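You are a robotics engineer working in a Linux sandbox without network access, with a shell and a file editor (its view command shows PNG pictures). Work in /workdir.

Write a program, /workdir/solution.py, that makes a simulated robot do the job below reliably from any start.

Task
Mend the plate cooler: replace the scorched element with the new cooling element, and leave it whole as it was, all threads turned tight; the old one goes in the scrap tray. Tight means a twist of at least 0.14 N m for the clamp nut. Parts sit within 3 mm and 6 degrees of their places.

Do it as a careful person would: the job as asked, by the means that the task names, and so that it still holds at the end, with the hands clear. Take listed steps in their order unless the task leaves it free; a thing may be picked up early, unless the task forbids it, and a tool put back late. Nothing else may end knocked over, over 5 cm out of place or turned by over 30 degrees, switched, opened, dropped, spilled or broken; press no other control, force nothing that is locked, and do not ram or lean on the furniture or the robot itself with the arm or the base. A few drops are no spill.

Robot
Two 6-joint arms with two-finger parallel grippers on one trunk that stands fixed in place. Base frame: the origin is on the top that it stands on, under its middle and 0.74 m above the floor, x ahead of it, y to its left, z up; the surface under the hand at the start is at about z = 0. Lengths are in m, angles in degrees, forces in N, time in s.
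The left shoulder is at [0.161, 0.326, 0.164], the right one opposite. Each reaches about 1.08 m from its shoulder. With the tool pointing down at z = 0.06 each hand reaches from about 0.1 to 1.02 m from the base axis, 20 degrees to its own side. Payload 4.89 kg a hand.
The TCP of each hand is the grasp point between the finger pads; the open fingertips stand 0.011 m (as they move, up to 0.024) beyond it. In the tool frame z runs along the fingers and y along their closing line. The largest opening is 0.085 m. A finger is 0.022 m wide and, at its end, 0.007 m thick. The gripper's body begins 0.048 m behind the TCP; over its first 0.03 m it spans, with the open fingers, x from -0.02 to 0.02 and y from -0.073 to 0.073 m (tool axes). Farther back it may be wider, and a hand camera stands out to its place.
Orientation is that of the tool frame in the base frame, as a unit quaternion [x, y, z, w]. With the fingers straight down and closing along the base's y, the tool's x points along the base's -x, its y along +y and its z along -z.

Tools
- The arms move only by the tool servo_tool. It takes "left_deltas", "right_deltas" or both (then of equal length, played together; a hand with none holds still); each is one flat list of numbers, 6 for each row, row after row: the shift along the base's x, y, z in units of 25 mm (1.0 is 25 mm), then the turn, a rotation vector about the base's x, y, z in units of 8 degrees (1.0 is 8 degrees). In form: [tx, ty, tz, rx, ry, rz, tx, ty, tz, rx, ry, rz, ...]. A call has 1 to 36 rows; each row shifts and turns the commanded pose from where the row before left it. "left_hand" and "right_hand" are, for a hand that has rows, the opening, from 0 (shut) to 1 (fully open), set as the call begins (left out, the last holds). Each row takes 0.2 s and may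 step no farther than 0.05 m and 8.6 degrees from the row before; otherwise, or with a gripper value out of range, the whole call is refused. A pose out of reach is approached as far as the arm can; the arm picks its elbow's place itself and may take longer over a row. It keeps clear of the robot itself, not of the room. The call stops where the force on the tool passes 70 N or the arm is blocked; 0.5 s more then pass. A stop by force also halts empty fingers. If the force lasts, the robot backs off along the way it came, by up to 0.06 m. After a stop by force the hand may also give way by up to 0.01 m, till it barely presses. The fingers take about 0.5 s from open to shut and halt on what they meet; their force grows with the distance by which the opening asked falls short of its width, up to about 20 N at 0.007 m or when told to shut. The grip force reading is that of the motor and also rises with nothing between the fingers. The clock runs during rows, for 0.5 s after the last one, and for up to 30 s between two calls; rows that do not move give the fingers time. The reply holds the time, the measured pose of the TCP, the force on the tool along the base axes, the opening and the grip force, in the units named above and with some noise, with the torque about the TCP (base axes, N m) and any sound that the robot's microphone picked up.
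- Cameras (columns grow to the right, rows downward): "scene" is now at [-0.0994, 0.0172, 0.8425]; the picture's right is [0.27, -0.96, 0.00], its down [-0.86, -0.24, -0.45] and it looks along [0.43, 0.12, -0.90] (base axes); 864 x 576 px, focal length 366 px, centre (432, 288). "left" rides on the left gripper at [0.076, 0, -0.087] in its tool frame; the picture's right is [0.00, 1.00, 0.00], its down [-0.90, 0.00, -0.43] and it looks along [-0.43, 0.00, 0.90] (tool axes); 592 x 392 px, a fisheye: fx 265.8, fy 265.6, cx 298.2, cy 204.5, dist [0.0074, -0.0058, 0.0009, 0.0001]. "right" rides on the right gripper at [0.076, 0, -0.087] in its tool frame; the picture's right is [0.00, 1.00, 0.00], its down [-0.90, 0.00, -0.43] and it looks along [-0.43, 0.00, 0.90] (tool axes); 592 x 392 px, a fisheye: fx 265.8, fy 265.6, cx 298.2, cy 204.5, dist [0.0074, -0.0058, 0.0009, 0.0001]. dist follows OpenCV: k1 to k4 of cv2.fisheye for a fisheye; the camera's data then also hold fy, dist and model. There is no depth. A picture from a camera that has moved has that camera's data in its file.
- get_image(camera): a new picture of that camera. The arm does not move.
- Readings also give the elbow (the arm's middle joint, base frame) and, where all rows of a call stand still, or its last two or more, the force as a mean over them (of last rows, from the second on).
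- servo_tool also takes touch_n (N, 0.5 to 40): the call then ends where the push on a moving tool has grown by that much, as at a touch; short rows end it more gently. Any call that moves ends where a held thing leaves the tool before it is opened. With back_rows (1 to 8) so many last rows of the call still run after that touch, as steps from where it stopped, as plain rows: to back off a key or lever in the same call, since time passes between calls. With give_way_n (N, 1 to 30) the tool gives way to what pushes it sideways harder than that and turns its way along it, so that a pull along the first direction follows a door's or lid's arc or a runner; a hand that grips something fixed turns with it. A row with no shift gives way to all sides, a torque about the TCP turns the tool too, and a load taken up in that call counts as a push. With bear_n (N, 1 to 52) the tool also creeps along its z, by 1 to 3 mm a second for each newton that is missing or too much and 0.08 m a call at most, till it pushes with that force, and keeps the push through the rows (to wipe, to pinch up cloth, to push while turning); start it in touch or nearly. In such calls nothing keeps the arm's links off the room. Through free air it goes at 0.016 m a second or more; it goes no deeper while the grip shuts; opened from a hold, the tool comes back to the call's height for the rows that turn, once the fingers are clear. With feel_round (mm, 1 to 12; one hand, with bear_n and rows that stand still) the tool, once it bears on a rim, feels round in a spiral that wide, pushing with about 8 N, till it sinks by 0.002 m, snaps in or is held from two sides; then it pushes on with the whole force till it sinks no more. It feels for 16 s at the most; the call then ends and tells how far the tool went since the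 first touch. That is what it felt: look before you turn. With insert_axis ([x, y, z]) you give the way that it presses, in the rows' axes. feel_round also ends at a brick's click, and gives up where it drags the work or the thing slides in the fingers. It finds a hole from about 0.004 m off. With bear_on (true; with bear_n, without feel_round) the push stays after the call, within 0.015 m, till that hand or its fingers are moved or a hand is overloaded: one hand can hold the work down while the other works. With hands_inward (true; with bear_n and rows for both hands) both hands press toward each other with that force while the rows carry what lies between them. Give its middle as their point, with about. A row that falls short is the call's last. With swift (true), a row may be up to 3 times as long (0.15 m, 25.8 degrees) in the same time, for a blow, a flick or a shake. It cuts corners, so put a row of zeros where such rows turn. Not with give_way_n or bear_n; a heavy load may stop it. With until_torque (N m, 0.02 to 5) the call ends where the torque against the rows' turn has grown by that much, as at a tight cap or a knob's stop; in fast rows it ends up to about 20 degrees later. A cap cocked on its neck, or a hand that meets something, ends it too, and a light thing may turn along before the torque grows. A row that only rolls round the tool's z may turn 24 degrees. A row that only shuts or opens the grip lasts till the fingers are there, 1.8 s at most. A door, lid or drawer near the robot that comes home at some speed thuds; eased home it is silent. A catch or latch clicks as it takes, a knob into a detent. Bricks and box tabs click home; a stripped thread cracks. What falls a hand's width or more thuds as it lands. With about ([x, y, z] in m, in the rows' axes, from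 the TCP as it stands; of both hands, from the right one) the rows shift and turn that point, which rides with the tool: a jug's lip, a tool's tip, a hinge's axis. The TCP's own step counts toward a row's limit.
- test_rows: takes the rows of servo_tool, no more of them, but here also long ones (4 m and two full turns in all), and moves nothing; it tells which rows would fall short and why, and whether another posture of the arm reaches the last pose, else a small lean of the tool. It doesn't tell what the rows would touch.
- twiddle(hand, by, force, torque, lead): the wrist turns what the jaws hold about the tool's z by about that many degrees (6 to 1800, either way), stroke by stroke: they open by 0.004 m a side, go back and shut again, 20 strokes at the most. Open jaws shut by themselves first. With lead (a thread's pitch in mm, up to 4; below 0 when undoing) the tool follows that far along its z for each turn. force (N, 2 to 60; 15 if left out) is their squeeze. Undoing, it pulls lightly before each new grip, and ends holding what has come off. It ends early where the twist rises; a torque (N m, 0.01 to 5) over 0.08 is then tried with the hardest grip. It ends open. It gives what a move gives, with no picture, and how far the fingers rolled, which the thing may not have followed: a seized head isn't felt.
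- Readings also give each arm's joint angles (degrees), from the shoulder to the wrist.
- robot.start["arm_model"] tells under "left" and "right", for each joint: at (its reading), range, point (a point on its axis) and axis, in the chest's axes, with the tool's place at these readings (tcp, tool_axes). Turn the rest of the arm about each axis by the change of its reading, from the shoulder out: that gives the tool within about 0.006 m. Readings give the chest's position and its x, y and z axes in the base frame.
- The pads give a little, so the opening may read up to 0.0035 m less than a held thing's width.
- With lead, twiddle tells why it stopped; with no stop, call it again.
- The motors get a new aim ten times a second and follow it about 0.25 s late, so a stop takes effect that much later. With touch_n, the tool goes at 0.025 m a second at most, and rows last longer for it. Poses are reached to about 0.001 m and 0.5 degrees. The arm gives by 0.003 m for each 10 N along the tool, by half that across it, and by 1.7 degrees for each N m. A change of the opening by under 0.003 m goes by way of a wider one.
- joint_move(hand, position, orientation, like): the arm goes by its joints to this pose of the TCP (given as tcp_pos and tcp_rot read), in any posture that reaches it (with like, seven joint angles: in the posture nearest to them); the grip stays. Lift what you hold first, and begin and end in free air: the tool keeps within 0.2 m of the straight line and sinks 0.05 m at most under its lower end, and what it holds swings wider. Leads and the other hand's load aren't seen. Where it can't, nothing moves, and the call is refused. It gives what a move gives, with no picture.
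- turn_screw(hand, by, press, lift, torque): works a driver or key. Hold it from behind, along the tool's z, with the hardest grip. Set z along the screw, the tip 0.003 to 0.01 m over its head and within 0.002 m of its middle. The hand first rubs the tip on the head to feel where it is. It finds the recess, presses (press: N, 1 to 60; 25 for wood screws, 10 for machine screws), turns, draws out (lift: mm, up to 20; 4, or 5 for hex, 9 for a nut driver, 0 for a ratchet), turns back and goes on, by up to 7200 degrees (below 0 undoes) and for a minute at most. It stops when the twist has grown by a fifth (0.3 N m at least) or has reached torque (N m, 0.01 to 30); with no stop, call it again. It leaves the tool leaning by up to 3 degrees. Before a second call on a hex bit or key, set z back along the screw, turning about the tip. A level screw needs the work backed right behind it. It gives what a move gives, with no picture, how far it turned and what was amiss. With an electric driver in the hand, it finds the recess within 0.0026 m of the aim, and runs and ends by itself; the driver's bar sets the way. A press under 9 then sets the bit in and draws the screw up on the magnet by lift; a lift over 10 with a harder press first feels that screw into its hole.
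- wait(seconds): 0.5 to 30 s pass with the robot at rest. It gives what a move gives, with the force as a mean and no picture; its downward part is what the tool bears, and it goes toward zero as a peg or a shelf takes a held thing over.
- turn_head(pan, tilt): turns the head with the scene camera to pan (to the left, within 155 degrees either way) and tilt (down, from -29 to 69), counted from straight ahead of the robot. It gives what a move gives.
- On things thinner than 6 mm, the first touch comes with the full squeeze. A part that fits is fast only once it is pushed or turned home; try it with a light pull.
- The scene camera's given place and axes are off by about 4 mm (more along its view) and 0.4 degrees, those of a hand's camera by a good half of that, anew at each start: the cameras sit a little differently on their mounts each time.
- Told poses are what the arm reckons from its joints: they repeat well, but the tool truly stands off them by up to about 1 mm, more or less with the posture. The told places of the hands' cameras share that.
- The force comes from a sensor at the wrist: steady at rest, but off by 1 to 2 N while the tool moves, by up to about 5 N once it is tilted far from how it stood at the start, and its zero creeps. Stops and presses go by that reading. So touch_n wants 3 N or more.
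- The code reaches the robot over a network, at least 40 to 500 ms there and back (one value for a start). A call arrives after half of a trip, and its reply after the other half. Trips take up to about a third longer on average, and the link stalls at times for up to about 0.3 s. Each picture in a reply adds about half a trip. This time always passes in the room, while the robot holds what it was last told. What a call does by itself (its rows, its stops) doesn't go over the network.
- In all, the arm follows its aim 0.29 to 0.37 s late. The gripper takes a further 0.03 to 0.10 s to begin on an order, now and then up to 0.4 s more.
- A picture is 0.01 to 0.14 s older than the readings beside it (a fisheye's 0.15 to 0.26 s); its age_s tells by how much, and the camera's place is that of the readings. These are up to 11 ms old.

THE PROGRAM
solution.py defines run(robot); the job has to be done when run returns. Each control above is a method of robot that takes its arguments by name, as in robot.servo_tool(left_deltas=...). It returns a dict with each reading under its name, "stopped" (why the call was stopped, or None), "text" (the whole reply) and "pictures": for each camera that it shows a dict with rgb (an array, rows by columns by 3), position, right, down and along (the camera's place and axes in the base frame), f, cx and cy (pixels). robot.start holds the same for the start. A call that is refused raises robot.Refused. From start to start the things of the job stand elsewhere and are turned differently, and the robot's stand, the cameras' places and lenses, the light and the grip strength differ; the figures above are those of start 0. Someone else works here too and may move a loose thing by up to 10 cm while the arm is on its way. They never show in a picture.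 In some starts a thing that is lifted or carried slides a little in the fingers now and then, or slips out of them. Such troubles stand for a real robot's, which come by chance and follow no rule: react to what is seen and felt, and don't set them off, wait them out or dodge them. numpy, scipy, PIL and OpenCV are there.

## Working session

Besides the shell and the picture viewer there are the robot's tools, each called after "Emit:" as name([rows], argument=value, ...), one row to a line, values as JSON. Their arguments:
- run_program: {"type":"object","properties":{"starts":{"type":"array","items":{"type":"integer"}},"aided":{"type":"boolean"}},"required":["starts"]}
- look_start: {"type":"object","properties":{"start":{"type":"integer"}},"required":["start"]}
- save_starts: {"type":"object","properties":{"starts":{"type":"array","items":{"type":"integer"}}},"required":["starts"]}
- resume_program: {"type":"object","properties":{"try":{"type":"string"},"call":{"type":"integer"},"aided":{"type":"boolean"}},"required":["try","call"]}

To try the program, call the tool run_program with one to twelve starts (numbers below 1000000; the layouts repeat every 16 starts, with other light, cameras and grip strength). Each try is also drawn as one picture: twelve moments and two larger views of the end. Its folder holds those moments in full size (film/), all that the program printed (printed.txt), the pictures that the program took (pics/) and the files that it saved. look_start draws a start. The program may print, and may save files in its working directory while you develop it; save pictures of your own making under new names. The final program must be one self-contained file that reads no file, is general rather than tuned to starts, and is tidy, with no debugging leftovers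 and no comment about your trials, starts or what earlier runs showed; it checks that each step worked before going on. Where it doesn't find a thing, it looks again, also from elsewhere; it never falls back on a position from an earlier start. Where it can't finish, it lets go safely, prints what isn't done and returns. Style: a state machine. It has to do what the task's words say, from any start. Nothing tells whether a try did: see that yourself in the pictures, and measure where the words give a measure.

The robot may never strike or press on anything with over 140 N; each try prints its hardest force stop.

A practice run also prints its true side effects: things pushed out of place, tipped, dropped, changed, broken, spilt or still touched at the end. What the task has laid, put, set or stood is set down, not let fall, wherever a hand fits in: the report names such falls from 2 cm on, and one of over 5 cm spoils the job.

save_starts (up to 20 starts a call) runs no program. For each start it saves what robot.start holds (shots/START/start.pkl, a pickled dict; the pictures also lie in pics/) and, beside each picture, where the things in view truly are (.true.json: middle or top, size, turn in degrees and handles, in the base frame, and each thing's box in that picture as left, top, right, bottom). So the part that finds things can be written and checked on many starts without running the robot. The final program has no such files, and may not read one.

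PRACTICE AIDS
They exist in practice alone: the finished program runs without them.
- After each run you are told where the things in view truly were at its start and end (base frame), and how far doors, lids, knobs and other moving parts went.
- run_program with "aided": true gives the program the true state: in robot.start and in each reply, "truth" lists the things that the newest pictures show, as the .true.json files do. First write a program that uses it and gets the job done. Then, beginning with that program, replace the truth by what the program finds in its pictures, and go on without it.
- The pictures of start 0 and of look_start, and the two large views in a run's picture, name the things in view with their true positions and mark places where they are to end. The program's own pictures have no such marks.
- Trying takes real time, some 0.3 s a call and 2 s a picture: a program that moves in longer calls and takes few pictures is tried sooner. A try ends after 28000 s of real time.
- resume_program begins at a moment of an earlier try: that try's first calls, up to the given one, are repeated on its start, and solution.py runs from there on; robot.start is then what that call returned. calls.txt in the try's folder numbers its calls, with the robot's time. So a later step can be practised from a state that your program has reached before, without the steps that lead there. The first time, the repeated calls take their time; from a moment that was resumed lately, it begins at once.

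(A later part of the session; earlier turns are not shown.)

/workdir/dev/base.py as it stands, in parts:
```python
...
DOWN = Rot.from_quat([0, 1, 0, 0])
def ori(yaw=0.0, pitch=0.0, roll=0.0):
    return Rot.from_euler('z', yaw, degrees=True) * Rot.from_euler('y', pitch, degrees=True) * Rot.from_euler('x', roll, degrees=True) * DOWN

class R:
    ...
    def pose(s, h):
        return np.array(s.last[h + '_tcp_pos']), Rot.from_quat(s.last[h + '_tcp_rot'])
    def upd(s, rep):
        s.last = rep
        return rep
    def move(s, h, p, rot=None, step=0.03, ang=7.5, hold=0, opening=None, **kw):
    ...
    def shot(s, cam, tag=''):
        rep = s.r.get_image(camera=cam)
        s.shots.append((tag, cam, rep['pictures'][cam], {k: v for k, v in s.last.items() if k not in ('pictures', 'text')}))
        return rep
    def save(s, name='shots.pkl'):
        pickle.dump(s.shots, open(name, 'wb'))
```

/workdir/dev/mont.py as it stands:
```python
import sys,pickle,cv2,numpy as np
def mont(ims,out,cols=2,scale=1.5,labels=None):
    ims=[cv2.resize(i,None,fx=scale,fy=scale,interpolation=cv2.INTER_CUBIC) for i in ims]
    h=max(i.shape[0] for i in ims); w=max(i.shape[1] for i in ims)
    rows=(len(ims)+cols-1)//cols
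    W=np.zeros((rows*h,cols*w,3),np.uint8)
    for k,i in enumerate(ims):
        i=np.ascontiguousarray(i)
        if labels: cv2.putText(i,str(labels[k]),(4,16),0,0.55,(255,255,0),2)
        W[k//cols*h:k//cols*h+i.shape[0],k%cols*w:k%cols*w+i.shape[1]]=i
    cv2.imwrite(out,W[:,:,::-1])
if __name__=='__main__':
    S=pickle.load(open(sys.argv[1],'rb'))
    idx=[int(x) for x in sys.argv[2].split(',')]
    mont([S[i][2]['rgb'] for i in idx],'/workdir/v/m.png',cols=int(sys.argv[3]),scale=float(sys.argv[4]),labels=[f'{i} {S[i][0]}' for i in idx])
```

View /workdir/v/m.png

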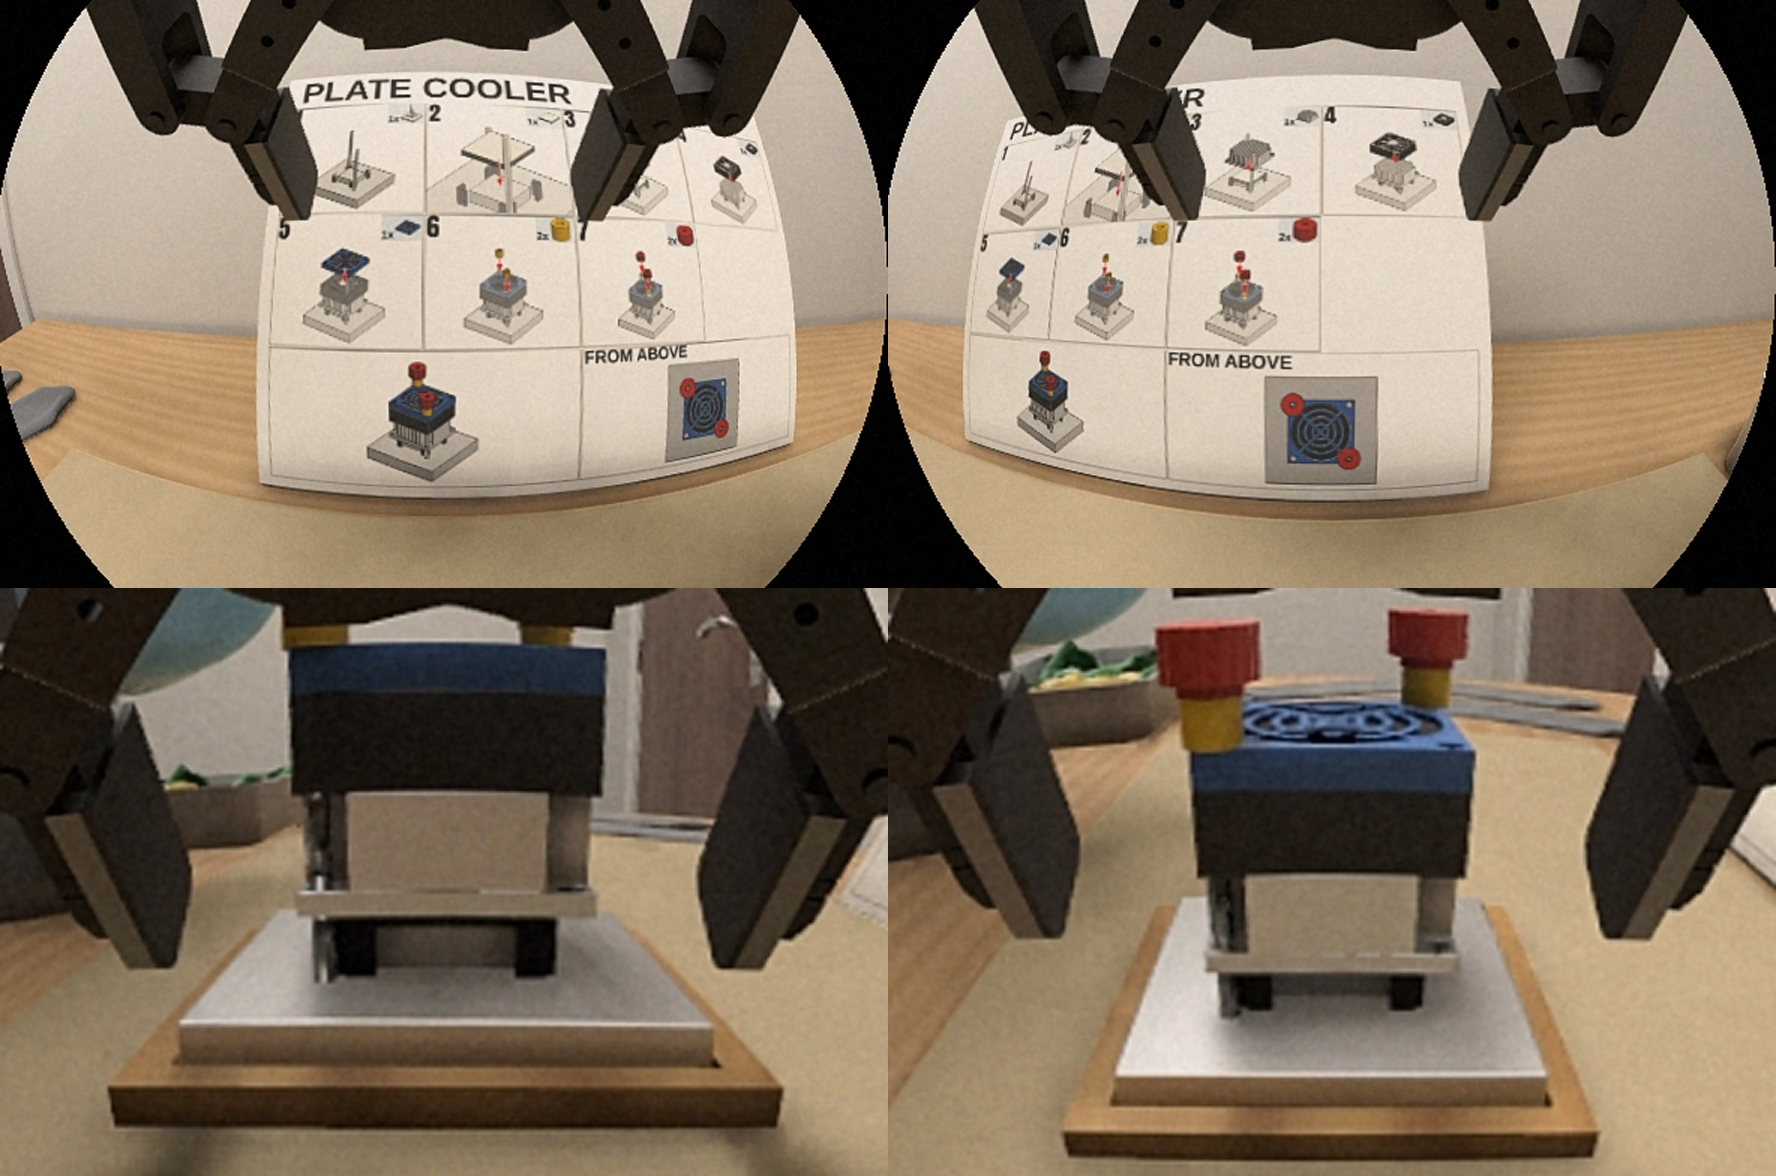

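```bash
cd /workdir; cat >> dev/base.py <<'E'

def brief(rep, h='right'):
    extra = [l for l in rep['text'].split('\n') if not l.startswith(('left', 'right', 'chest', 'head', 'clock'))]
    yaw = (Rot.from_quat(rep[h + '_tcp_rot']) * DOWN.inv()).as_rotvec(degrees=True).round(1)
    return f"t={rep['clock']} p={rep[h+'_tcp_pos']} r={yaw} F={rep[h+'_wrist_force']} T={rep[h+'_wrist_torque']} o={rep[h+'_opening']} g={rep[h+'_gripper_force']} st={rep['stopped']} {extra}"

def tru(rep, *names):
    return [(t['name'], t['centre'], t['yaw'], t['tilt']) for t in rep.get('truth', []) if 'centre' in t and 'yaw' in t and any(n in t['name'] for n in names)]

def park_left(r, bearing=170, rad=0.42, z=0.38):
    p, q = r.pose('left')
    b = np.array([0.06, 0.42]); d = p[:2] - b
    a0 = np.arctan2(d[1], d[0]); r0 = np.hypot(*d); n = 24
    rows = []; prev = p
    for i in range(1, n + 1):
        a = a0 + (np.radians(bearing) - a0) * i / n; rr = r0 + (rad - r0) * i / n
        nx = np.array([b[0] + rr * np.cos(a), b[1] + rr * np.sin(a), p[2] + (z - p[2]) * i / n])
        rows += list((nx - prev) / 0.025) + [0, 0, (bearing - np.degrees(a0)) / n / 8]; prev = nx
    return r.upd(r.r.servo_tool(left_deltas=[float(x) for x in rows]))
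E
cat dev/base.py > solution.py; cat >> solution.py <<'E'

def run(robot):
    r = R(robot); H='right'
    c = np.array([0.3, 0.17, 0.0])
    rep = park_left(r, 135); print(rep['text'])
    r.shot('scene', 'scene')
    # fingertip length
    for op in (1.0, 0.7, 0.47, 0.25, 0.0):
        r.move(H, [0.40, 0.05, 0.06], ori(0), opening=op, hold=2)
        r.shot(H, f'op{op}')
        rep = r.move(H, [0.40, 0.05, 0.015], ori(0), step=0.002, touch_n=4); print(op, brief(rep))
        rep = r.upd(robot.wait(seconds=0.5)); print(op, brief(rep))
    r.move(H, [0.40, 0.05, 0.2], ori(0), opening=0.45)
    n = np.array([0.275, 0.145, 0.131])
    r.move(H, n + [0, 0, 0.05], ori(0), hold=2)
    print(brief(r.move(H, n, ori(0), step=0.01, hold=3))); r.shot(H, 'at nut')
    for k in range(4):
        rep = r.upd(robot.twiddle(hand=H, by=-360, force=30, lead=-1.0)); print(brief(rep))
        rep2 = r.shot(H, 'tw'); print(tru(rep2, 'nut', 'collar'))
        if rep['right_opening'] < 0.022: break
    r.save()
E
```

```text
(no output)
```

Emit:
run_program(starts=[0], aided=true)

```text
start 0: the program ran to its end; ended at 180 s after 34 calls; force stops 0; side effects: none; picture: runs/004_start0/film.png
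truly, at the start (base frame, m): cooling element middle [0.265, 0.36, 0.022], turned -90.0 degrees; heat sink middle [0.3, 0.17, 0.053], turned -90.0 degrees; square fan middle [0.3, 0.17, 0.075], turned -90.0 degrees; filter guard middle [0.3, 0.17, 0.09], turned -90.0 degrees; stud collar middle [0.325, 0.195, 0.1], turned -90.0 degrees; stud collar middle [0.275, 0.145, 0.1], turned -90.0 degrees; clamp nut middle [0.325, 0.195, 0.113], turned -90.0 degrees; clamp nut middle [0.275, 0.145, 0.113], turned -90.0 degrees; scrap tray top [0.27, -0.05, 0.015], turned 90.0 degrees; scrap tray middle [0.27, -0.05, 0.02], turned -90.0 degrees; cold plate middle [0.3, 0.17, 0.062], turned -90.0 degrees; beige project board middle [0.34, 0.17, 0.01], turned -90.0 degrees; cooler leaflet middle [0.614, 0.18, 0.133], turned -90.0 degrees; grey work sock middle [0.391, 0.701, 0.003], its own corners (two of the hem, then the upper outer ends) [[0.575, 0.649, 0.006], [0.391, 0.79, 0.001], [0.189, 0.693, 0.002], [0.227, 0.622, 0.005]], the middle of its top edge [0.413, 0.689, 0.002], 100% lying open; grey work sock middle [0.391, 0.826, 0.003], its own corners (two of the hem, then the upper outer ends) [[0.575, 0.774, 0.006], [0.391, 0.915, 0.001], [0.189, 0.818, 0.002], [0.227, 0.747, 0.005]], the middle of its top edge [0.413, 0.814, 0.002], 100% lying open
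truly, at the end (base frame, m): cooling element middle [0.265, 0.36, 0.022], turned -90.0 degrees; heat sink middle [0.3, 0.17, 0.054], turned -90.0 degrees; square fan middle [0.3, 0.17, 0.076], turned -90.0 degrees; filter guard middle [0.3, 0.17, 0.09], turned -90.0 degrees; stud collar middle [0.325, 0.195, 0.1], turned -90.0 degrees; stud collar middle [0.275, 0.145, 0.1], turned -79.0 degrees; clamp nut middle [0.325, 0.195, 0.113], turned -90.0 degrees; clamp nut middle [0.275, 0.145, 0.116], turned -113.0 degrees; scrap tray top [0.27, -0.05, 0.015], turned 90.0 degrees; cold plate middle [0.3, 0.17, 0.062], turned -90.0 degrees; beige project board middle [0.34, 0.17, 0.01], turned -90.0 degrees; scrap tray middle [0.27, -0.05, 0.02], turned -90.0 degrees; cooler leaflet middle [0.614, 0.18, 0.133], turned -90.0 degrees
ged by as much as was asked; the commanded pose now lies on the row's line, as far along as the tool got"]
0.25 t=34.5 p=[0.3993, 0.05, 0.0346] r=[0.  0.1 0. ] F=[-0.8, 0.3, 0.4] T=[-0.03, -0.1, 0.0] o=0.0215 g=0.1 st=None []
stopped stopped in row 15 (right hand): the force on the tool changed by as much as was asked; the commanded pose now lies on the row's line, as far along as the tool got
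0.0 t=39.5 p=[0.4006, 0.0503, 0.0345] r=[ 0.1 -0.3  0. ] F=[0.1, -0.2, 0.2] T=[0.06, 0.02, 0.0] o=0.0 g=9.6 st=stopped in row 15 (right hand): the force on the tool changed by as much as was asked; the commanded pose now lies on the row's line, as far along as the tool got ["stopped in row 15 (right hand): the force on the tool changed by as much as was asked; the commanded pose now lies on the row's line, as far along as the tool got"]
0.0 t=40.6 p=[0.4006, 0.0503, 0.0345] r=[ 0.1 -0.3  0. ] F=[0.1, 0.0, -0.6] T=[0.02, 0.03, 0.0] o=0.0 g=16.2 st=None []
t=47.2 p=[0.2747, 0.1442, 0.1311] r=[-0.1  0.1  0. ] F=[-0.4, 0.2, -0.2] T=[-0.01, -0.05, -0.01] o=0.038 g=0.1 st=None []
t=80.1 p=[0.2751, 0.1449, 0.1314] r=[  0.4  -0.2 179.7] F=[-0.2, -0.4, 0.2] T=[0.07, -0.03, 0.01] o=0.032 g=0.0 st=None ['fingers rolled: -360.0', 'strokes: 4']
[('stud collar', [0.325, 0.195, 0.1], -90.0, 0), ('stud collar', [0.275, 0.145, 0.1], -79.0, 0), ('clamp nut', [0.325, 0.195, 0.113], -90.0, 0), ('clamp nut', [0.275, 0.145, 0.114], -113.0, 0)]
t=113.3 p=[0.2746, 0.1445, 0.1319] r=[  0.9   0.4 179.5] F=[0.2, -0.7, -0.5] T=[0.11, 0.03, -0.01] o=0.03 g=0.1 st=None ['fingers rolled: -360.0', 'strokes: 3']
[('stud collar', [0.325, 0.195, 0.1], -90.0, 0), ('stud collar', [0.275, 0.145, 0.1], -79.0, 0), ('clamp nut', [0.325, 0.195, 0.113], -90.0, 0), ('clamp nut', [0.275, 0.145, 0.114], -113.0, 0)]
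t=147.1 p=[0.2749, 0.145, 0.1327] r=[  0.5   0.7 179.2] F=[-0.6, 0.1, -1.2] T=[0.0, -0.08, 0.01] o=0.0295 g=0.1 st=None ['fingers rolled: -360.0', 'strokes: 3']
[('stud collar', [0.325, 0.195, 0.1], -90.0, 0), ('stud collar', [0.275, 0.145, 0.1], -79.0, 0), ('clamp nut', [0.325, 0.195, 0.113], -90.0, 0), ('clamp nut', [0.275, 0.145, 0.115], -113.0, 0)]
t=180.3 p=[0.2747, 0.145, 0.1331] r=[ -0.5   0.9 179.3] F=[0.4, 0.8, -0.2] T=[-0.09, 0.05, 0.01] o=0.0295 g=0.1 st=None ['fingers rolled: -360.0', 'strokes: 3']
[('stud collar', [0.325, 0.195, 0.1], -90.0, 0), ('stud collar', [0.275, 0.145, 0.1], -79.0, 0), ('clamp nut', [0.325, 0.195, 0.113], -90.0, 0), ('clamp nut', [0.275, 0.145, 0.116], -113.0, 0)]
```

```bash
cd /workdir; grep -v "^stopped" runs/004_start0/printed.txt | cut -c1-150 | head -32; python3 - <<'E'
import pickle,cv2,sys
sys.path.insert(0,'dev')
from mont import mont
S=pickle.load(open('runs/004_start0/shots.pkl','rb'))
ims=[S[0][2]['rgb'][100:492,100:692]]+[S[i][2]['rgb'] for i in (2,5,6,7,10)]
mont(ims,'v/m.png',3,1.0)
E
```

```text
clock: 5.6
left_tcp_pos: [-0.2372, 0.7169, 0.38]
left_tcp_rot: [0.798, -0.603, 0.001, -0.001]
left_wrist_force: [0.1, 0.4, 0.2]
left_wrist_torque: [-0.03, 0.03, 0.02]
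left_opening: 0.0853
left_gripper_force: 0.1
left_joint angles: [-153.7, -12.4, 0.0, 96.1, 83.6, 90.0, -47.8]
left_elbow: [0.145, 0.3861, 0.579]
right_tcp_pos: [0.3878, 0.0204, 0.3567]
right_tcp_rot: [0.0, 1.0, 0.0, -0.001]
right_wrist_force: [0.0, 0.4, -0.4]
right_wrist_torque: [-0.08, 0.01, -0.01]
right_opening: 0.0853
right_gripper_force: 0.0
right_joint angles: [39.2, 5.5, 0.0, 82.8, 88.2, 90.0, 39.2]
right_elbow: [0.087, -0.3889, 0.5869]
left joints allow a turn about the tool's z of: [120.0, -220.0]
chest position: [0.0002, -0.0, 0.1638]
chest axes: [[1.0, 0.0001, 0.0], [-0.0001, 1.0, 0.0], [0.0, 0.0, 1.0]]
head pan, tilt: [15.9, 63.5]
1.0 t=13.9 p=[0.3998, 0.0504, 0.0214] r=[0.  0.1 0. ] F=[-0.5, -0.5, 0.7] T=[0.09, -0.07, 0.0] o=0.0853 g=0.7 st=stopped in row 22 (right hand): the f
1.0 t=15.0 p=[0.3998, 0.0504, 0.0214] r=[0. 0. 0.] F=[-0.3, -0.7, 0.8] T=[0.1, -0.05, -0.01] o=0.0853 g=0.6 st=None []
0.7 t=20.8 p=[0.4005, 0.0498, 0.0295] r=[0.  0.1 0. ] F=[-0.2, -0.3, 0.8] T=[0.03, -0.02, 0.0] o=0.0592 g=0.0 st=stopped in row 18 (right hand): the f
0.7 t=21.8 p=[0.4005, 0.0498, 0.0295] r=[0.  0.1 0. ] F=[0.2, -0.4, 0.5] T=[0.05, 0.04, -0.01] o=0.0592 g=0.1 st=None []
0.47 t=27.2 p=[0.3999, 0.0498, 0.0332] r=[0.  0.1 0. ] F=[-0.1, 0.7, 0.3] T=[-0.09, -0.02, 0.01] o=0.0405 g=0.0 st=stopped in row 16 (right hand): the
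0.47 t=28.3 p=[0.3999, 0.0498, 0.0332] r=[0. 0. 0.] F=[0.4, 0.5, 0.2] T=[-0.09, 0.04, 0.0] o=0.0405 g=0.1 st=None []
0.25 t=33.4 p=[0.3993, 0.05, 0.0346] r=[0.  0.1 0. ] F=[-0.8, 0.3, 1.1] T=[-0.03, -0.11, -0.01] o=0.0215 g=0.0 st=stopped in row 15 (right hand): the 
0.25 t=34.5 p=[0.3993, 0.05, 0.0346] r=[0.  0.1 0. ] F=[-0.8, 0.3, 0.4] T=[-0.03, -0.1, 0.0] o=0.0215 g=0.1 st=None []
0.0 t=39.5 p=[0.4006, 0.0503, 0.0345] r=[ 0.1 -0.3  0. ] F=[0.1, -0.2, 0.2] T=[0.06, 0.02, 0.0] o=0.0 g=9.6 st=stopped in row 15 (right hand): the for
0.0 t=40.6 p=[0.4006, 0.0503, 0.0345] r=[ 0.1 -0.3  0. ] F=[0.1, 0.0, -0.6] T=[0.02, 0.03, 0.0] o=0.0 g=16.2 st=None []
t=47.2 p=[0.2747, 0.1442, 0.1311] r=[-0.1  0.1  0. ] F=[-0.4, 0.2, -0.2] T=[-0.01, -0.05, -0.01] o=0.038 g=0.1 st=None []
```

View /workdir/v/m.png

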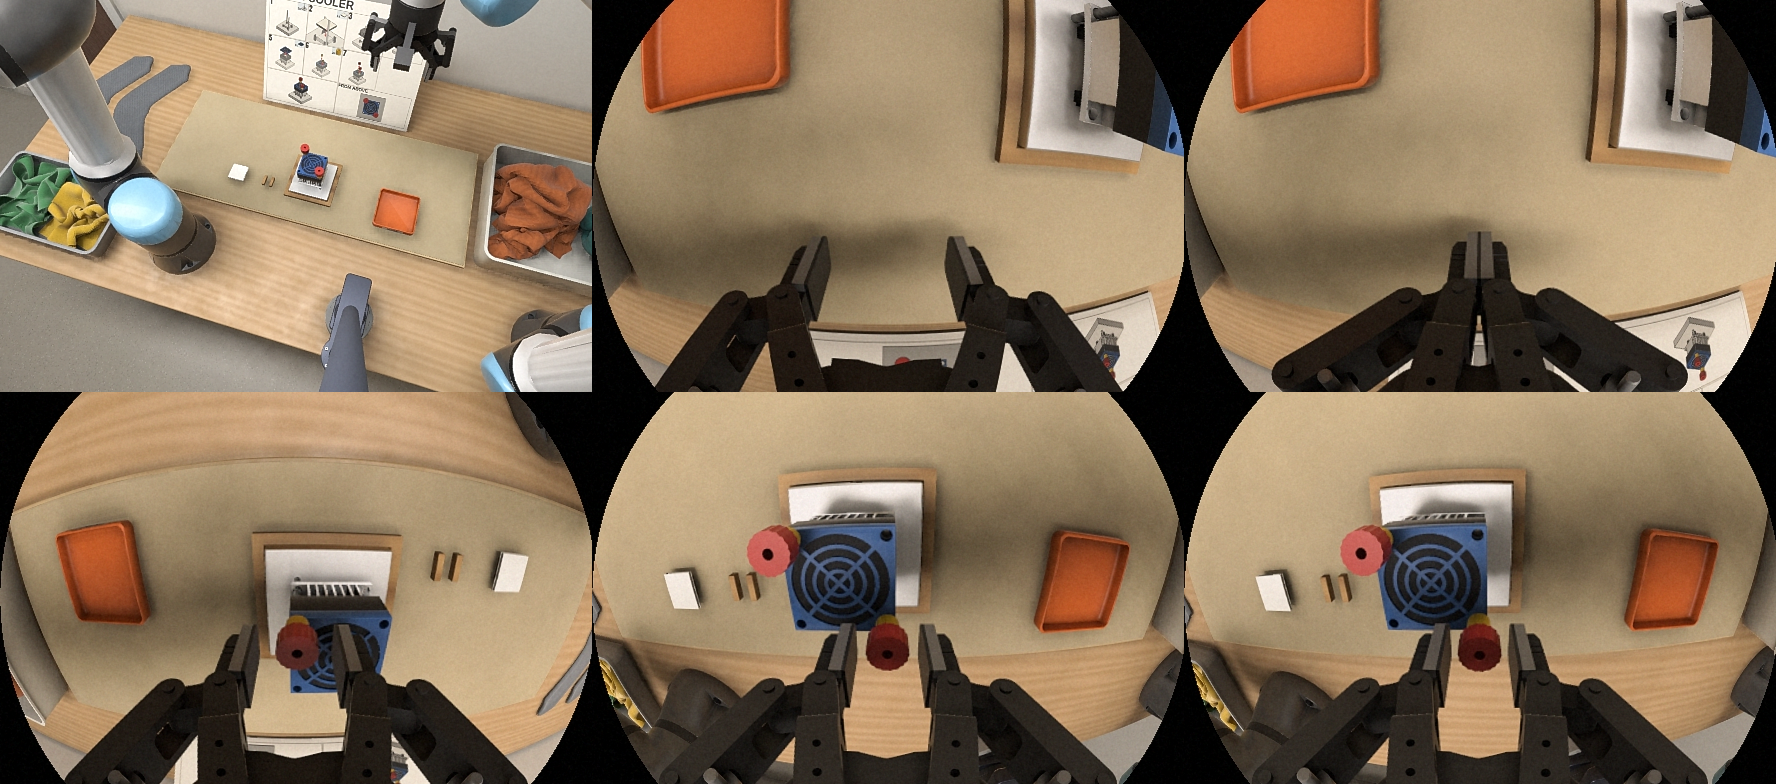

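```bash
cd /workdir; tail -3 runs/004_start0/calls.txt; cat dev/base.py > solution.py; cat >> solution.py <<'E'

def run(robot):
    r = R(robot); H='right'
    t0=time.time()
    for k in range(4):
        rep = r.upd(robot.twiddle(hand=H, by=-1080, force=20, lead=-0.7)); print(time.time()-t0, brief(rep))
        rep2 = r.shot(H, 'tw'); print(tru(rep2, 'nut', 'collar'))
        if rep['right_opening'] < 0.024: break
    p,q=r.pose(H)
    print(brief(r.move(H, p+[0,0,0.02], q, step=0.005)))
    rep2 = r.shot(H, 'up'); print(tru(rep2, 'nut', 'collar'))
    r.save()
E
```

```text
32 147.2 s get_image
33 180.3 s twiddle
34 180.4 s get_image
```

Emit:
resume_program(try="004_start0", call=33, aided=true)

```text
start 0: the program ran to its end; ended at 241 s after 4 calls; force stops 0; side effects: pc nut1 is still touched; picture: runs/005_start0/film.png
truly, at the start (base frame, m): cooling element middle [0.265, 0.36, 0.022], turned -90.0 degrees; heat sink middle [0.3, 0.17, 0.053], turned -90.0 degrees; square fan middle [0.3, 0.17, 0.075], turned -90.0 degrees; filter guard middle [0.3, 0.17, 0.09], turned -90.0 degrees; stud collar middle [0.325, 0.195, 0.1], turned -90.0 degrees; stud collar middle [0.275, 0.145, 0.1], turned -90.0 degrees; clamp nut middle [0.325, 0.195, 0.113], turned -90.0 degrees; clamp nut middle [0.275, 0.145, 0.113], turned -90.0 degrees; scrap tray top [0.27, -0.05, 0.015], turned 90.0 degrees; scrap tray middle [0.27, -0.05, 0.02], turned -90.0 degrees; cold plate middle [0.3, 0.17, 0.062], turned -90.0 degrees; beige project board middle [0.34, 0.17, 0.01], turned -90.0 degrees; cooler leaflet middle [0.614, 0.18, 0.133], turned -90.0 degrees; grey work sock middle [0.391, 0.701, 0.003], its own corners (two of the hem,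 then the upper outer ends) [[0.575, 0.649, 0.006], [0.391, 0.79, 0.001], [0.189, 0.693, 0.002], [0.227, 0.622, 0.005]], the middle of its top edge [0.413, 0.689, 0.002], 100% lying open; grey work sock middle [0.391, 0.826, 0.003], its own corners (two of the hem, then the upper outer ends) [[0.575, 0.774, 0.006], [0.391, 0.915, 0.001], [0.189, 0.818, 0.002], [0.227, 0.747, 0.005]], the middle of its top edge [0.413, 0.814, 0.002], 100% lying open
truly, at the end (base frame, m): cooling element middle [0.265, 0.36, 0.022], turned -90.0 degrees; heat sink middle [0.3, 0.17, 0.054], turned -90.0 degrees; square fan middle [0.3, 0.17, 0.076], turned -90.0 degrees; filter guard middle [0.3, 0.17, 0.09], turned -90.0 degrees; stud collar middle [0.325, 0.195, 0.1], turned -90.0 degrees; stud collar middle [0.275, 0.145, 0.1], turned -79.0 degrees; clamp nut middle [0.325, 0.195, 0.113], turned -90.0 degrees; clamp nut middle [0.275, 0.144, 0.143], turned -84.0 degrees; scrap tray top [0.27, -0.05, 0.015], turned 90.0 degrees; cold plate middle [0.3, 0.17, 0.062], turned -90.0 degrees; beige project board middle [0.34, 0.17, 0.01], turned -90.0 degrees; scrap tray middle [0.27, -0.05, 0.02], turned -90.0 degrees; cooler leaflet middle [0.614, 0.18, 0.133], turned -90.0 degrees
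87.1639986038208 t=238.7 p=[0.275, 0.1449, 0.1398] r=[   0.3   -0.6 -150.9] F=[-0.2, -0.6, -1.3] T=[0.1, -0.02, 0.01] o=0.0192 g=19.8 st=it has come off its thread and is still held ['fingers rolled: -750.0', 'strokes: 5', 'stopped: it has come off its thread and is still held']
[('stud collar', [0.325, 0.195, 0.1], -90.0, 0), ('stud collar', [0.275, 0.145, 0.1], -79.0, 0), ('clamp nut', [0.325, 0.195, 0.113], -90.0, 0), ('clamp nut', [0.275, 0.145, 0.122], -84.0, 0)]
t=240.4 p=[0.2749, 0.1446, 0.1601] r=[   0.3   -0.6 -150.9] F=[-0.9, 0.3, -1.7] T=[-0.03, -0.12, 0.0] o=0.0192 g=20.1 st=None []
[('stud collar', [0.325, 0.195, 0.1], -90.0, 0), ('stud collar', [0.275, 0.145, 0.1], -79.0, 0), ('clamp nut', [0.325, 0.195, 0.113], -90.0, 0), ('clamp nut', [0.275, 0.144, 0.143], -84.0, 0)]
```

```bash
cd /workdir; cat >> dev/base.py <<'E'

def ext(w):
    return float(np.interp(w, [0, 0.0215, 0.0405, 0.0592, 0.0853], [0.0236, 0.0236, 0.0222, 0.0185, 0.0104]))

def roll(r, h, deg, opening=None, dz=0.0, pre=0, step=23.9, **kw):
    n = int(np.ceil(abs(deg) / step))
    z = r.pose(h)[1].apply([0, 0, -1])
    rows = [[0] * 6] * pre + [[0, 0, dz / n / 0.025] + list(z * deg / n / 8)] * n
    a = {h + '_deltas': [float(x) for q in rows for x in q]}
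    if opening is not None: a[h + '_hand'] = opening
    return r.upd(r.r.servo_tool(**a, **kw))

def grip(r, h, opening):
    return r.upd(r.r.servo_tool(**{h + '_deltas': [0] * 6, h + '_hand': opening}))
E
cat dev/base.py > solution.py; cat >> solution.py <<'E'

def run(robot):
    r = R(robot); H='right'; t0=time.time()
    c = np.array([t['centre'] for t in robot.start['truth'] if t['name']=='heat sink'][0]); c[2]=0
    park_left(r, 135)
    r.shot('scene', 'scene')
    def P(tag, rep): print(round(time.time()-t0), tag, brief(rep), flush=True)
    def S(tag, *n):
        rep = r.shot(H, tag); r.shots[-1][3]['truth'] = rep.get('truth'); print('   ', tag, tru(rep, *n))
    def put(xy, zt, op, tag, name):
        p, q = r.pose(H)
        r.move(H, [xy[0], xy[1], p[2]], ori(0))
        r.move(H, [xy[0], xy[1], zt + 0.006], ori(0))
        P('put', r.move(H, [xy[0], xy[1], zt - 0.004], ori(0), step=0.002, touch_n=3))
        grip(r, H, op); S(tag + ' down', name)
        r.move(H, [xy[0] + 0.02, xy[1], 0.075], ori(0), hold=1); S(tag + ' above', name)
        r.move(H, [xy[0] + 0.02, xy[1], 0.16], ori(0))
    r.move(H, c + [0.03, 0, 0.17], ori(0), opening=0.4, hold=1); S('top')
    for k, s in enumerate((-1, 1)):
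        n = c + [s * 0.025, s * 0.025, 0.131]
        r.move(H, n + [0, 0, 0.03], ori(0), opening=0.36, hold=1)
        P('at nut', r.move(H, n, ori(0), step=0.01, hold=2))
        P('back', roll(r, H, -110))
        for i in range(9):
            P('shut', grip(r, H, 0.0))
            P('turn', roll(r, H, 90, step=15))
            P('turn', roll(r, H, 230))
            p, q = r.pose(H)
            rep = r.upd(robot.servo_tool(right_deltas=[0,0,0.08,0,0,0]+[0]*18)); P('pull', rep); print(tru(rep,'nut'))
            if rep['right_wrist_force'][2] > -3.5: break
            r.upd(robot.servo_tool(right_deltas=[0,0,-0.08+0.025,0,0,0]))
            P('back', roll(r, H, -320, opening=0.36, pre=1))
        p, q = r.pose(H)
        r.move(H, p + [0, 0, 0.025], q, step=0.01)
        roll(r, H, -210); S('nut held', 'nut')
        put(c[:2] + [0.14 - 0.06 * k, -0.13], 0.011 + 0.131 - 0.105, 0.4, 'nut', 'nut')
    r.move(H, c + [0.03, 0, 0.15], ori(0), opening=0.3, hold=1); S('top collars')
    for k, s in enumerate((-1, 1)):
        n = c + [s * 0.025, s * 0.025, 0.1195]
        r.move(H, n + [0, 0, 0.03], ori(0), opening=0.3, hold=1)
        r.move(H, n, ori(0), step=0.01, hold=2)
        P('collar', grip(r, H, 0.0)); S('collar gripped')
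        P('lift', r.move(H, n + [0, 0, 0.035], ori(0), step=0.007)); S('collar held', 'collar')
        put(c[:2] + [0.14 - 0.06 * k, -0.2], 0.011 + 0.1195 - 0.094, 0.3, 'collar', 'collar')
    for k, (name, z0, tip) in enumerate((('guard', 0.085, 0.0865), ('fan', 0.065, 0.067), ('sink', 0.041, 0.0415))):
        n = c + [0, 0, tip + ext(0.059)]
        r.move(H, c + [0.03, 0, 0.15], ori(0), opening=0.85, hold=1); S('top ' + name)
        r.move(H, c + [0, 0, 0.14], ori(0), hold=1)
        P(name, r.move(H, n, ori(0), step=0.01, hold=2, touch_n=10))
        P(name, grip(r, H, 0.0)); S(name + ' gripped')
        P('lift', r.move(H, n + [0, 0, 0.112 - z0 + 0.003], ori(0), step=0.007, hold=1)); S(name + ' held', name)
        r.move(H, n + [0, 0, 0.112 - z0 + 0.015], ori(0))
        put(c[:2] + [(0.13, -0.3), (0.13, 0.15), (0.13, 0.27)][k], 0.011 + n[2] - z0, 0.85, name, name)
    r.move(H, c + [0.03, 0, 0.15], ori(0), opening=0.6, hold=1); S('top element', 'element')
    r.move(H, c + [0.076, 0, 0.12], ori(0), opening=0.6, hold=1); S('top element', 'element')
    r.move(H, c + [0.0, 0, 0.15], ori(0))
    r.move(H, c + [0.0, 0, 0.09], ori(0), hold=1); S('top element', 'element')
    r.save()
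E
```

```text
(no output)
```

Emit:
run_program(starts=[0,5], aided=true)

```text
start 0: the program ran to its end; ended at 176 s after 129 calls; force stops 2, the hardest at 77 N; side effects: pc base was pushed out of place; picture: runs/006_start0/film.png
truly, at the start (base frame, m): cooling element middle [0.265, 0.36, 0.022], turned -90.0 degrees; heat sink middle [0.3, 0.17, 0.053], turned -90.0 degrees; square fan middle [0.3, 0.17, 0.075], turned -90.0 degrees; filter guard middle [0.3, 0.17, 0.09], turned -90.0 degrees; stud collar middle [0.325, 0.195, 0.1], turned -90.0 degrees; stud collar middle [0.275, 0.145, 0.1], turned -90.0 degrees; clamp nut middle [0.325, 0.195, 0.113], turned -90.0 degrees; clamp nut middle [0.275, 0.145, 0.113], turned -90.0 degrees; scrap tray top [0.27, -0.05, 0.015], turned 90.0 degrees; scrap tray middle [0.27, -0.05, 0.02], turned -90.0 degrees; cold plate middle [0.3, 0.17, 0.062], turned -90.0 degrees; beige project board middle [0.34, 0.17, 0.01], turned -90.0 degrees; cooler leaflet middle [0.614, 0.18, 0.133], turned -90.0 degrees; grey work sock middle [0.391, 0.701, 0.003], its own corners (two of the hem, then the upper outer ends) [[0.575, 0.649, 0.006], [0.391, 0.79, 0.001], [0.189, 0.693, 0.002], [0.227, 0.622, 0.005]], the middle of its top edge [0.413, 0.689, 0.002], 100% lying open; grey work sock middle [0.391, 0.826, 0.003], its own corners (two of the hem, then the upper outer ends) [[0.575, 0.774, 0.006], [0.391, 0.915, 0.001], [0.189, 0.818, 0.002], [0.227, 0.747, 0.005]], the middle of its top edge [0.413, 0.814, 0.002], 100% lying open
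truly, at the end (base frame, m): cooling element middle [0.265, 0.36, 0.022], turned -90.0 degrees; heat sink middle [0.482, 0.034, 0.054], turned -159.0 degrees; square fan middle [0.483, 0.034, 0.076], turned -159.0 degrees; filter guard middle [0.483, 0.034, 0.09], turned -159.0 degrees; stud collar middle [0.515, 0.019, 0.1], turned -159.0 degrees; stud collar middle [0.45, 0.048, 0.1], turned 161.0 degrees; clamp nut middle [0.515, 0.019, 0.113], turned -159.0 degrees; clamp nut middle [0.45, 0.048, 0.113], turned 21.0 degrees; scrap tray top [0.27, -0.05, 0.015], turned 90.0 degrees; beige project board middle [0.34, 0.17, 0.01], turned -90.0 degrees; scrap tray middle [0.27, -0.05, 0.02], turned -90.0 degrees; cold plate middle [0.482, 0.033, 0.062], turned -159.0 degrees; cooler leaflet middle [0.629, 0.184, 0.133], turned -86.0 degrees
, 0.09], -159.0, 0)]
    top fan []
148 fan t=125.9 p=[0.3003, 0.1699, 0.0852] r=[ 0.  -0.1  0. ] F=[0.3, 0.0, -0.2] T=[0.0, 0.05, 0.02] o=0.072 g=0.1 st=None ['stops so far: 2, the hardest at 77 N']
148 fan t=127.2 p=[0.3003, 0.1699, 0.0853] r=[ 0.  -0.1  0. ] F=[-0.2, -0.1, -0.3] T=[0.01, -0.02, 0.02] o=0.0 g=15.8 st=None ['stops so far: 2, the hardest at 77 N']
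    fan gripped []
151 lift t=129.9 p=[0.3, 0.1701, 0.1359] r=[ 0.  -0.1  0. ] F=[-0.4, 0.0, -0.2] T=[0.03, -0.06, -0.02] o=0.0 g=16.2 st=None ['stops so far: 2, the hardest at 77 N']
    fan held [('square fan', [0.483, 0.034, 0.076], -159.0, 0)]
stopped stopped in row 4 (right hand): the force on the tool changed by as much as was asked; the commanded pose now lies on the row's line, as far along as the tool got
156 put t=136.0 p=[0.4303, 0.3199, 0.0344] r=[ 0.2 -0.1  0. ] F=[-0.1, 0.8, 0.0] T=[-0.08, -0.02, 0.0] o=0.0 g=15.9 st=stopped in row 4 (right hand): the force on the tool changed by as much as was asked; the commanded pose now lies on the row's line, as far along as the tool got ['stops so far: 2, the hardest at 77 N', "stopped in row 4 (right hand): the force on the tool changed by as much as was asked; the commanded pose now lies on the row's line, as far along as the tool got"]
    fan down [('square fan', [0.483, 0.034, 0.076], -159.0, 0)]
    fan above [('square fan', [0.483, 0.034, 0.076], -159.0, 0)]
    top sink []
166 sink t=148.4 p=[0.2997, 0.1704, 0.0594] r=[-0.3  0.   0. ] F=[0.1, 0.2, 0.3] T=[0.0, 0.02, 0.01] o=0.0727 g=0.0 st=None ['stops so far: 2, the hardest at 77 N']
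167 sink t=149.7 p=[0.2996, 0.1704, 0.0594] r=[-0.3  0.   0. ] F=[-0.5, 0.2, 0.2] T=[-0.01, -0.07, 0.0] o=0.0 g=16.3 st=None ['stops so far: 2, the hardest at 77 N']
    sink gripped []
170 lift t=153.0 p=[0.2996, 0.17, 0.1341] r=[0.3 0.1 0. ] F=[-0.2, 0.6, -0.5] T=[-0.09, -0.03, -0.02] o=0.0 g=16.2 st=None ['stops so far: 2, the hardest at 77 N']
    sink held [('heat sink', [0.482, 0.034, 0.054], -159.0, 0)]
178 put t=164.2 p=[0.4229, 0.4226, 0.0686] r=[ 0.8 -0.3  0. ] F=[-0.5, -0.3, 0.6] T=[0.06, -0.06, 0.0] o=0.0 g=16.3 st=None ['stops so far: 2, the hardest at 77 N']
    sink down [('heat sink', [0.482, 0.034, 0.054], -159.0, 0)]
    sink above [('heat sink', [0.482, 0.034, 0.054], -159.0, 0)]
    top element [('cooling element', [0.265, 0.36, 0.022], -90.0, 0)]
    top element [('cooling element', [0.265, 0.36, 0.022], -90.0, 0)]
    top element [('cooling element', [0.265, 0.36, 0.022], -90.0, 0)]

start 5: the program ran to its end; ended at 217 s after 146 calls; force stops 0; side effects: pc base was pushed out of place; picture: runs/006_start5/film.png
truly, at the start (base frame, m): cooling element middle [0.215, 0.31, 0.022], turned -90.0 degrees; heat sink middle [0.25, 0.12, 0.053], turned -90.0 degrees; square fan middle [0.25, 0.12, 0.075], turned -90.0 degrees; filter guard middle [0.25, 0.12, 0.09], turned -90.0 degrees; stud collar middle [0.275, 0.145, 0.1], turned -90.0 degrees; stud collar middle [0.225, 0.095, 0.1], turned -90.0 degrees; clamp nut middle [0.275, 0.145, 0.113], turned -90.0 degrees; clamp nut middle [0.225, 0.095, 0.113], turned -90.0 degrees; scrap tray top [0.22, -0.1, 0.015], turned 90.0 degrees; orange t-shirt middle [0.333, -0.411, 0.046], its own corners (two of the hem, then the upper outer ends) [[0.326, -0.315, 0.008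], [0.352, -0.421, 0.006], [0.202, -0.329, 0.016], [0.395, -0.341, 0.005]], the middle of its top edge [0.296, -0.521, 0.008], 12% lying open; washing basket middle [0.308, -0.527, 0.043], turned 178.0 degrees; grey work sock middle [0.341, 0.651, 0.003], its own corners (two of the hem, then the upper outer ends) [[0.525, 0.599, 0.006], [0.341, 0.74, 0.001], [0.139, 0.643, 0.002], [0.177, 0.572, 0.005]], the middle of its top edge [0.363, 0.639, 0.002], 100% lying open; scrap tray middle [0.22, -0.1, 0.02], turned -90.0 degrees; cooler leaflet middle [0.565, 0.12, 0.133], turned -90.0 degrees
truly, at the end (base frame, m): cooling element middle [0.215, 0.31, 0.022], turned -90.0 degrees; heat sink middle [0.416, 0.024, 0.054], turned -85.0 degrees; square fan middle [0.416, 0.024, 0.076], turned -85.0 degrees; filter guard middle [0.417, 0.024, 0.09], turned -85.0 degrees; stud collar middle [0.439, 0.051, 0.1], turned -82.0 degrees; stud collar middle [0.394, -0.003, 0.1], turned -58.0 degrees; clamp nut middle [0.439, 0.051, 0.113], turned -85.0 degrees; clamp nut middle [0.394, -0.003, 0.115], turned -97.0 degrees; scrap tray top [0.22, -0.1, 0.015], turned 90.0 degrees; beige project board middle [0.29, 0.12, 0.01], turned -90.0 degrees; cold plate middle [0.416, 0.024, 0.062], turned -85.0 degrees; scrap tray middle [0.22, -0.1, 0.02], turned -90.0 degrees; cooler leaflet middle [0.565, 0.12, 0.133], turned -90.0 degrees; green wiping cloth middle [0.017, 0.776, 0.02], its own corners [[-0.006, 0.851, 0.01], [-0.076, 0.706, 0.005], [0.106, 0.707, 0.014], [0.085, 0.851, 0.042]], 30% lying open; cloth basket middle [0.015, 0.695, 0.025], turned -90.0 degrees
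an t=170.6 p=[0.2504, 0.1202, 0.0854] r=[ 0.1 -0.1  0. ] F=[-0.3, 0.3, 0.6] T=[-0.04, -0.05, 0.0] o=0.0 g=18.7 st=None []
    fan gripped []
213 lift t=173.4 p=[0.2492, 0.12, 0.1362] r=[ 0.1 -0.1  0. ] F=[0.3, 0.2, -0.4] T=[-0.04, 0.05, -0.01] o=0.0 g=19.1 st=None []
    fan held [('square fan', [0.416, 0.024, 0.076], -85.0, 0)]
stopped stopped in row 4 (right hand): the force on the tool changed by as much as was asked; the commanded pose now lies on the row's line, as far along as the tool got
219 put t=179.8 p=[0.3799, 0.2705, 0.0347] r=[-0.1  0.   0. ] F=[-0.2, 0.1, 0.6] T=[-0.02, -0.01, 0.01] o=0.0 g=13.4 st=stopped in row 4 (right hand): the force on the tool changed by as much as was asked; the commanded pose now lies on the row's line, as far along as the tool got ["stopped in row 4 (right hand): the force on the tool changed by as much as was asked; the commanded pose now lies on the row's line, as far along as the tool got"]
    fan down [('square fan', [0.416, 0.024, 0.076], -85.0, 0)]
    fan above [('square fan', [0.416, 0.024, 0.076], -85.0, 0)]
    top sink []
228 sink t=192.8 p=[0.2498, 0.1203, 0.06] r=[0.3 0.1 0. ] F=[-0.2, 0.2, 0.6] T=[-0.03, -0.04, 0.01] o=0.0728 g=0.1 st=None []
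229 sink t=194.1 p=[0.2498, 0.1203, 0.06] r=[0.3 0.1 0. ] F=[-0.2, 0.5, 0.3] T=[-0.07, -0.03, 0.0] o=0.0 g=17.8 st=None []
    sink gripped []
233 lift t=197.5 p=[0.2498, 0.1201, 0.1338] r=[-0.1  0.   0. ] F=[0.0, 0.3, -0.4] T=[-0.05, 0.0, -0.02] o=0.0 g=17.9 st=None []
    sink held [('heat sink', [0.416, 0.024, 0.054], -85.0, 0)]
stopped stopped in row 3 (right hand): the force on the tool changed by as much as was asked; the commanded pose now lies on the row's line, as far along as the tool got
240 put t=204.6 p=[0.38, 0.3902, 0.035] r=[0.3 0.1 0. ] F=[-0.2, 0.3, 0.9] T=[-0.05, -0.06, 0.0] o=0.0 g=17.6 st=stopped in row 3 (right hand): the force on the tool changed by as much as was asked; the commanded pose now lies on the row's line, as far along as the tool got ["stopped in row 3 (right hand): the force on the tool changed by as much as was asked; the commanded pose now lies on the row's line, as far along as the tool got"]
    sink down [('heat sink', [0.416, 0.024, 0.054], -85.0, 0)]
    sink above [('heat sink', [0.416, 0.024, 0.054], -85.0, 0)]
    top element [('cooling element', [0.215, 0.31, 0.022], -90.0, 0)]
    top element [('cooling element', [0.215, 0.31, 0.022], -90.0, 0)]
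    top element [('cooling element', [0.215, 0.31, 0.022], -90.0, 0)]
```

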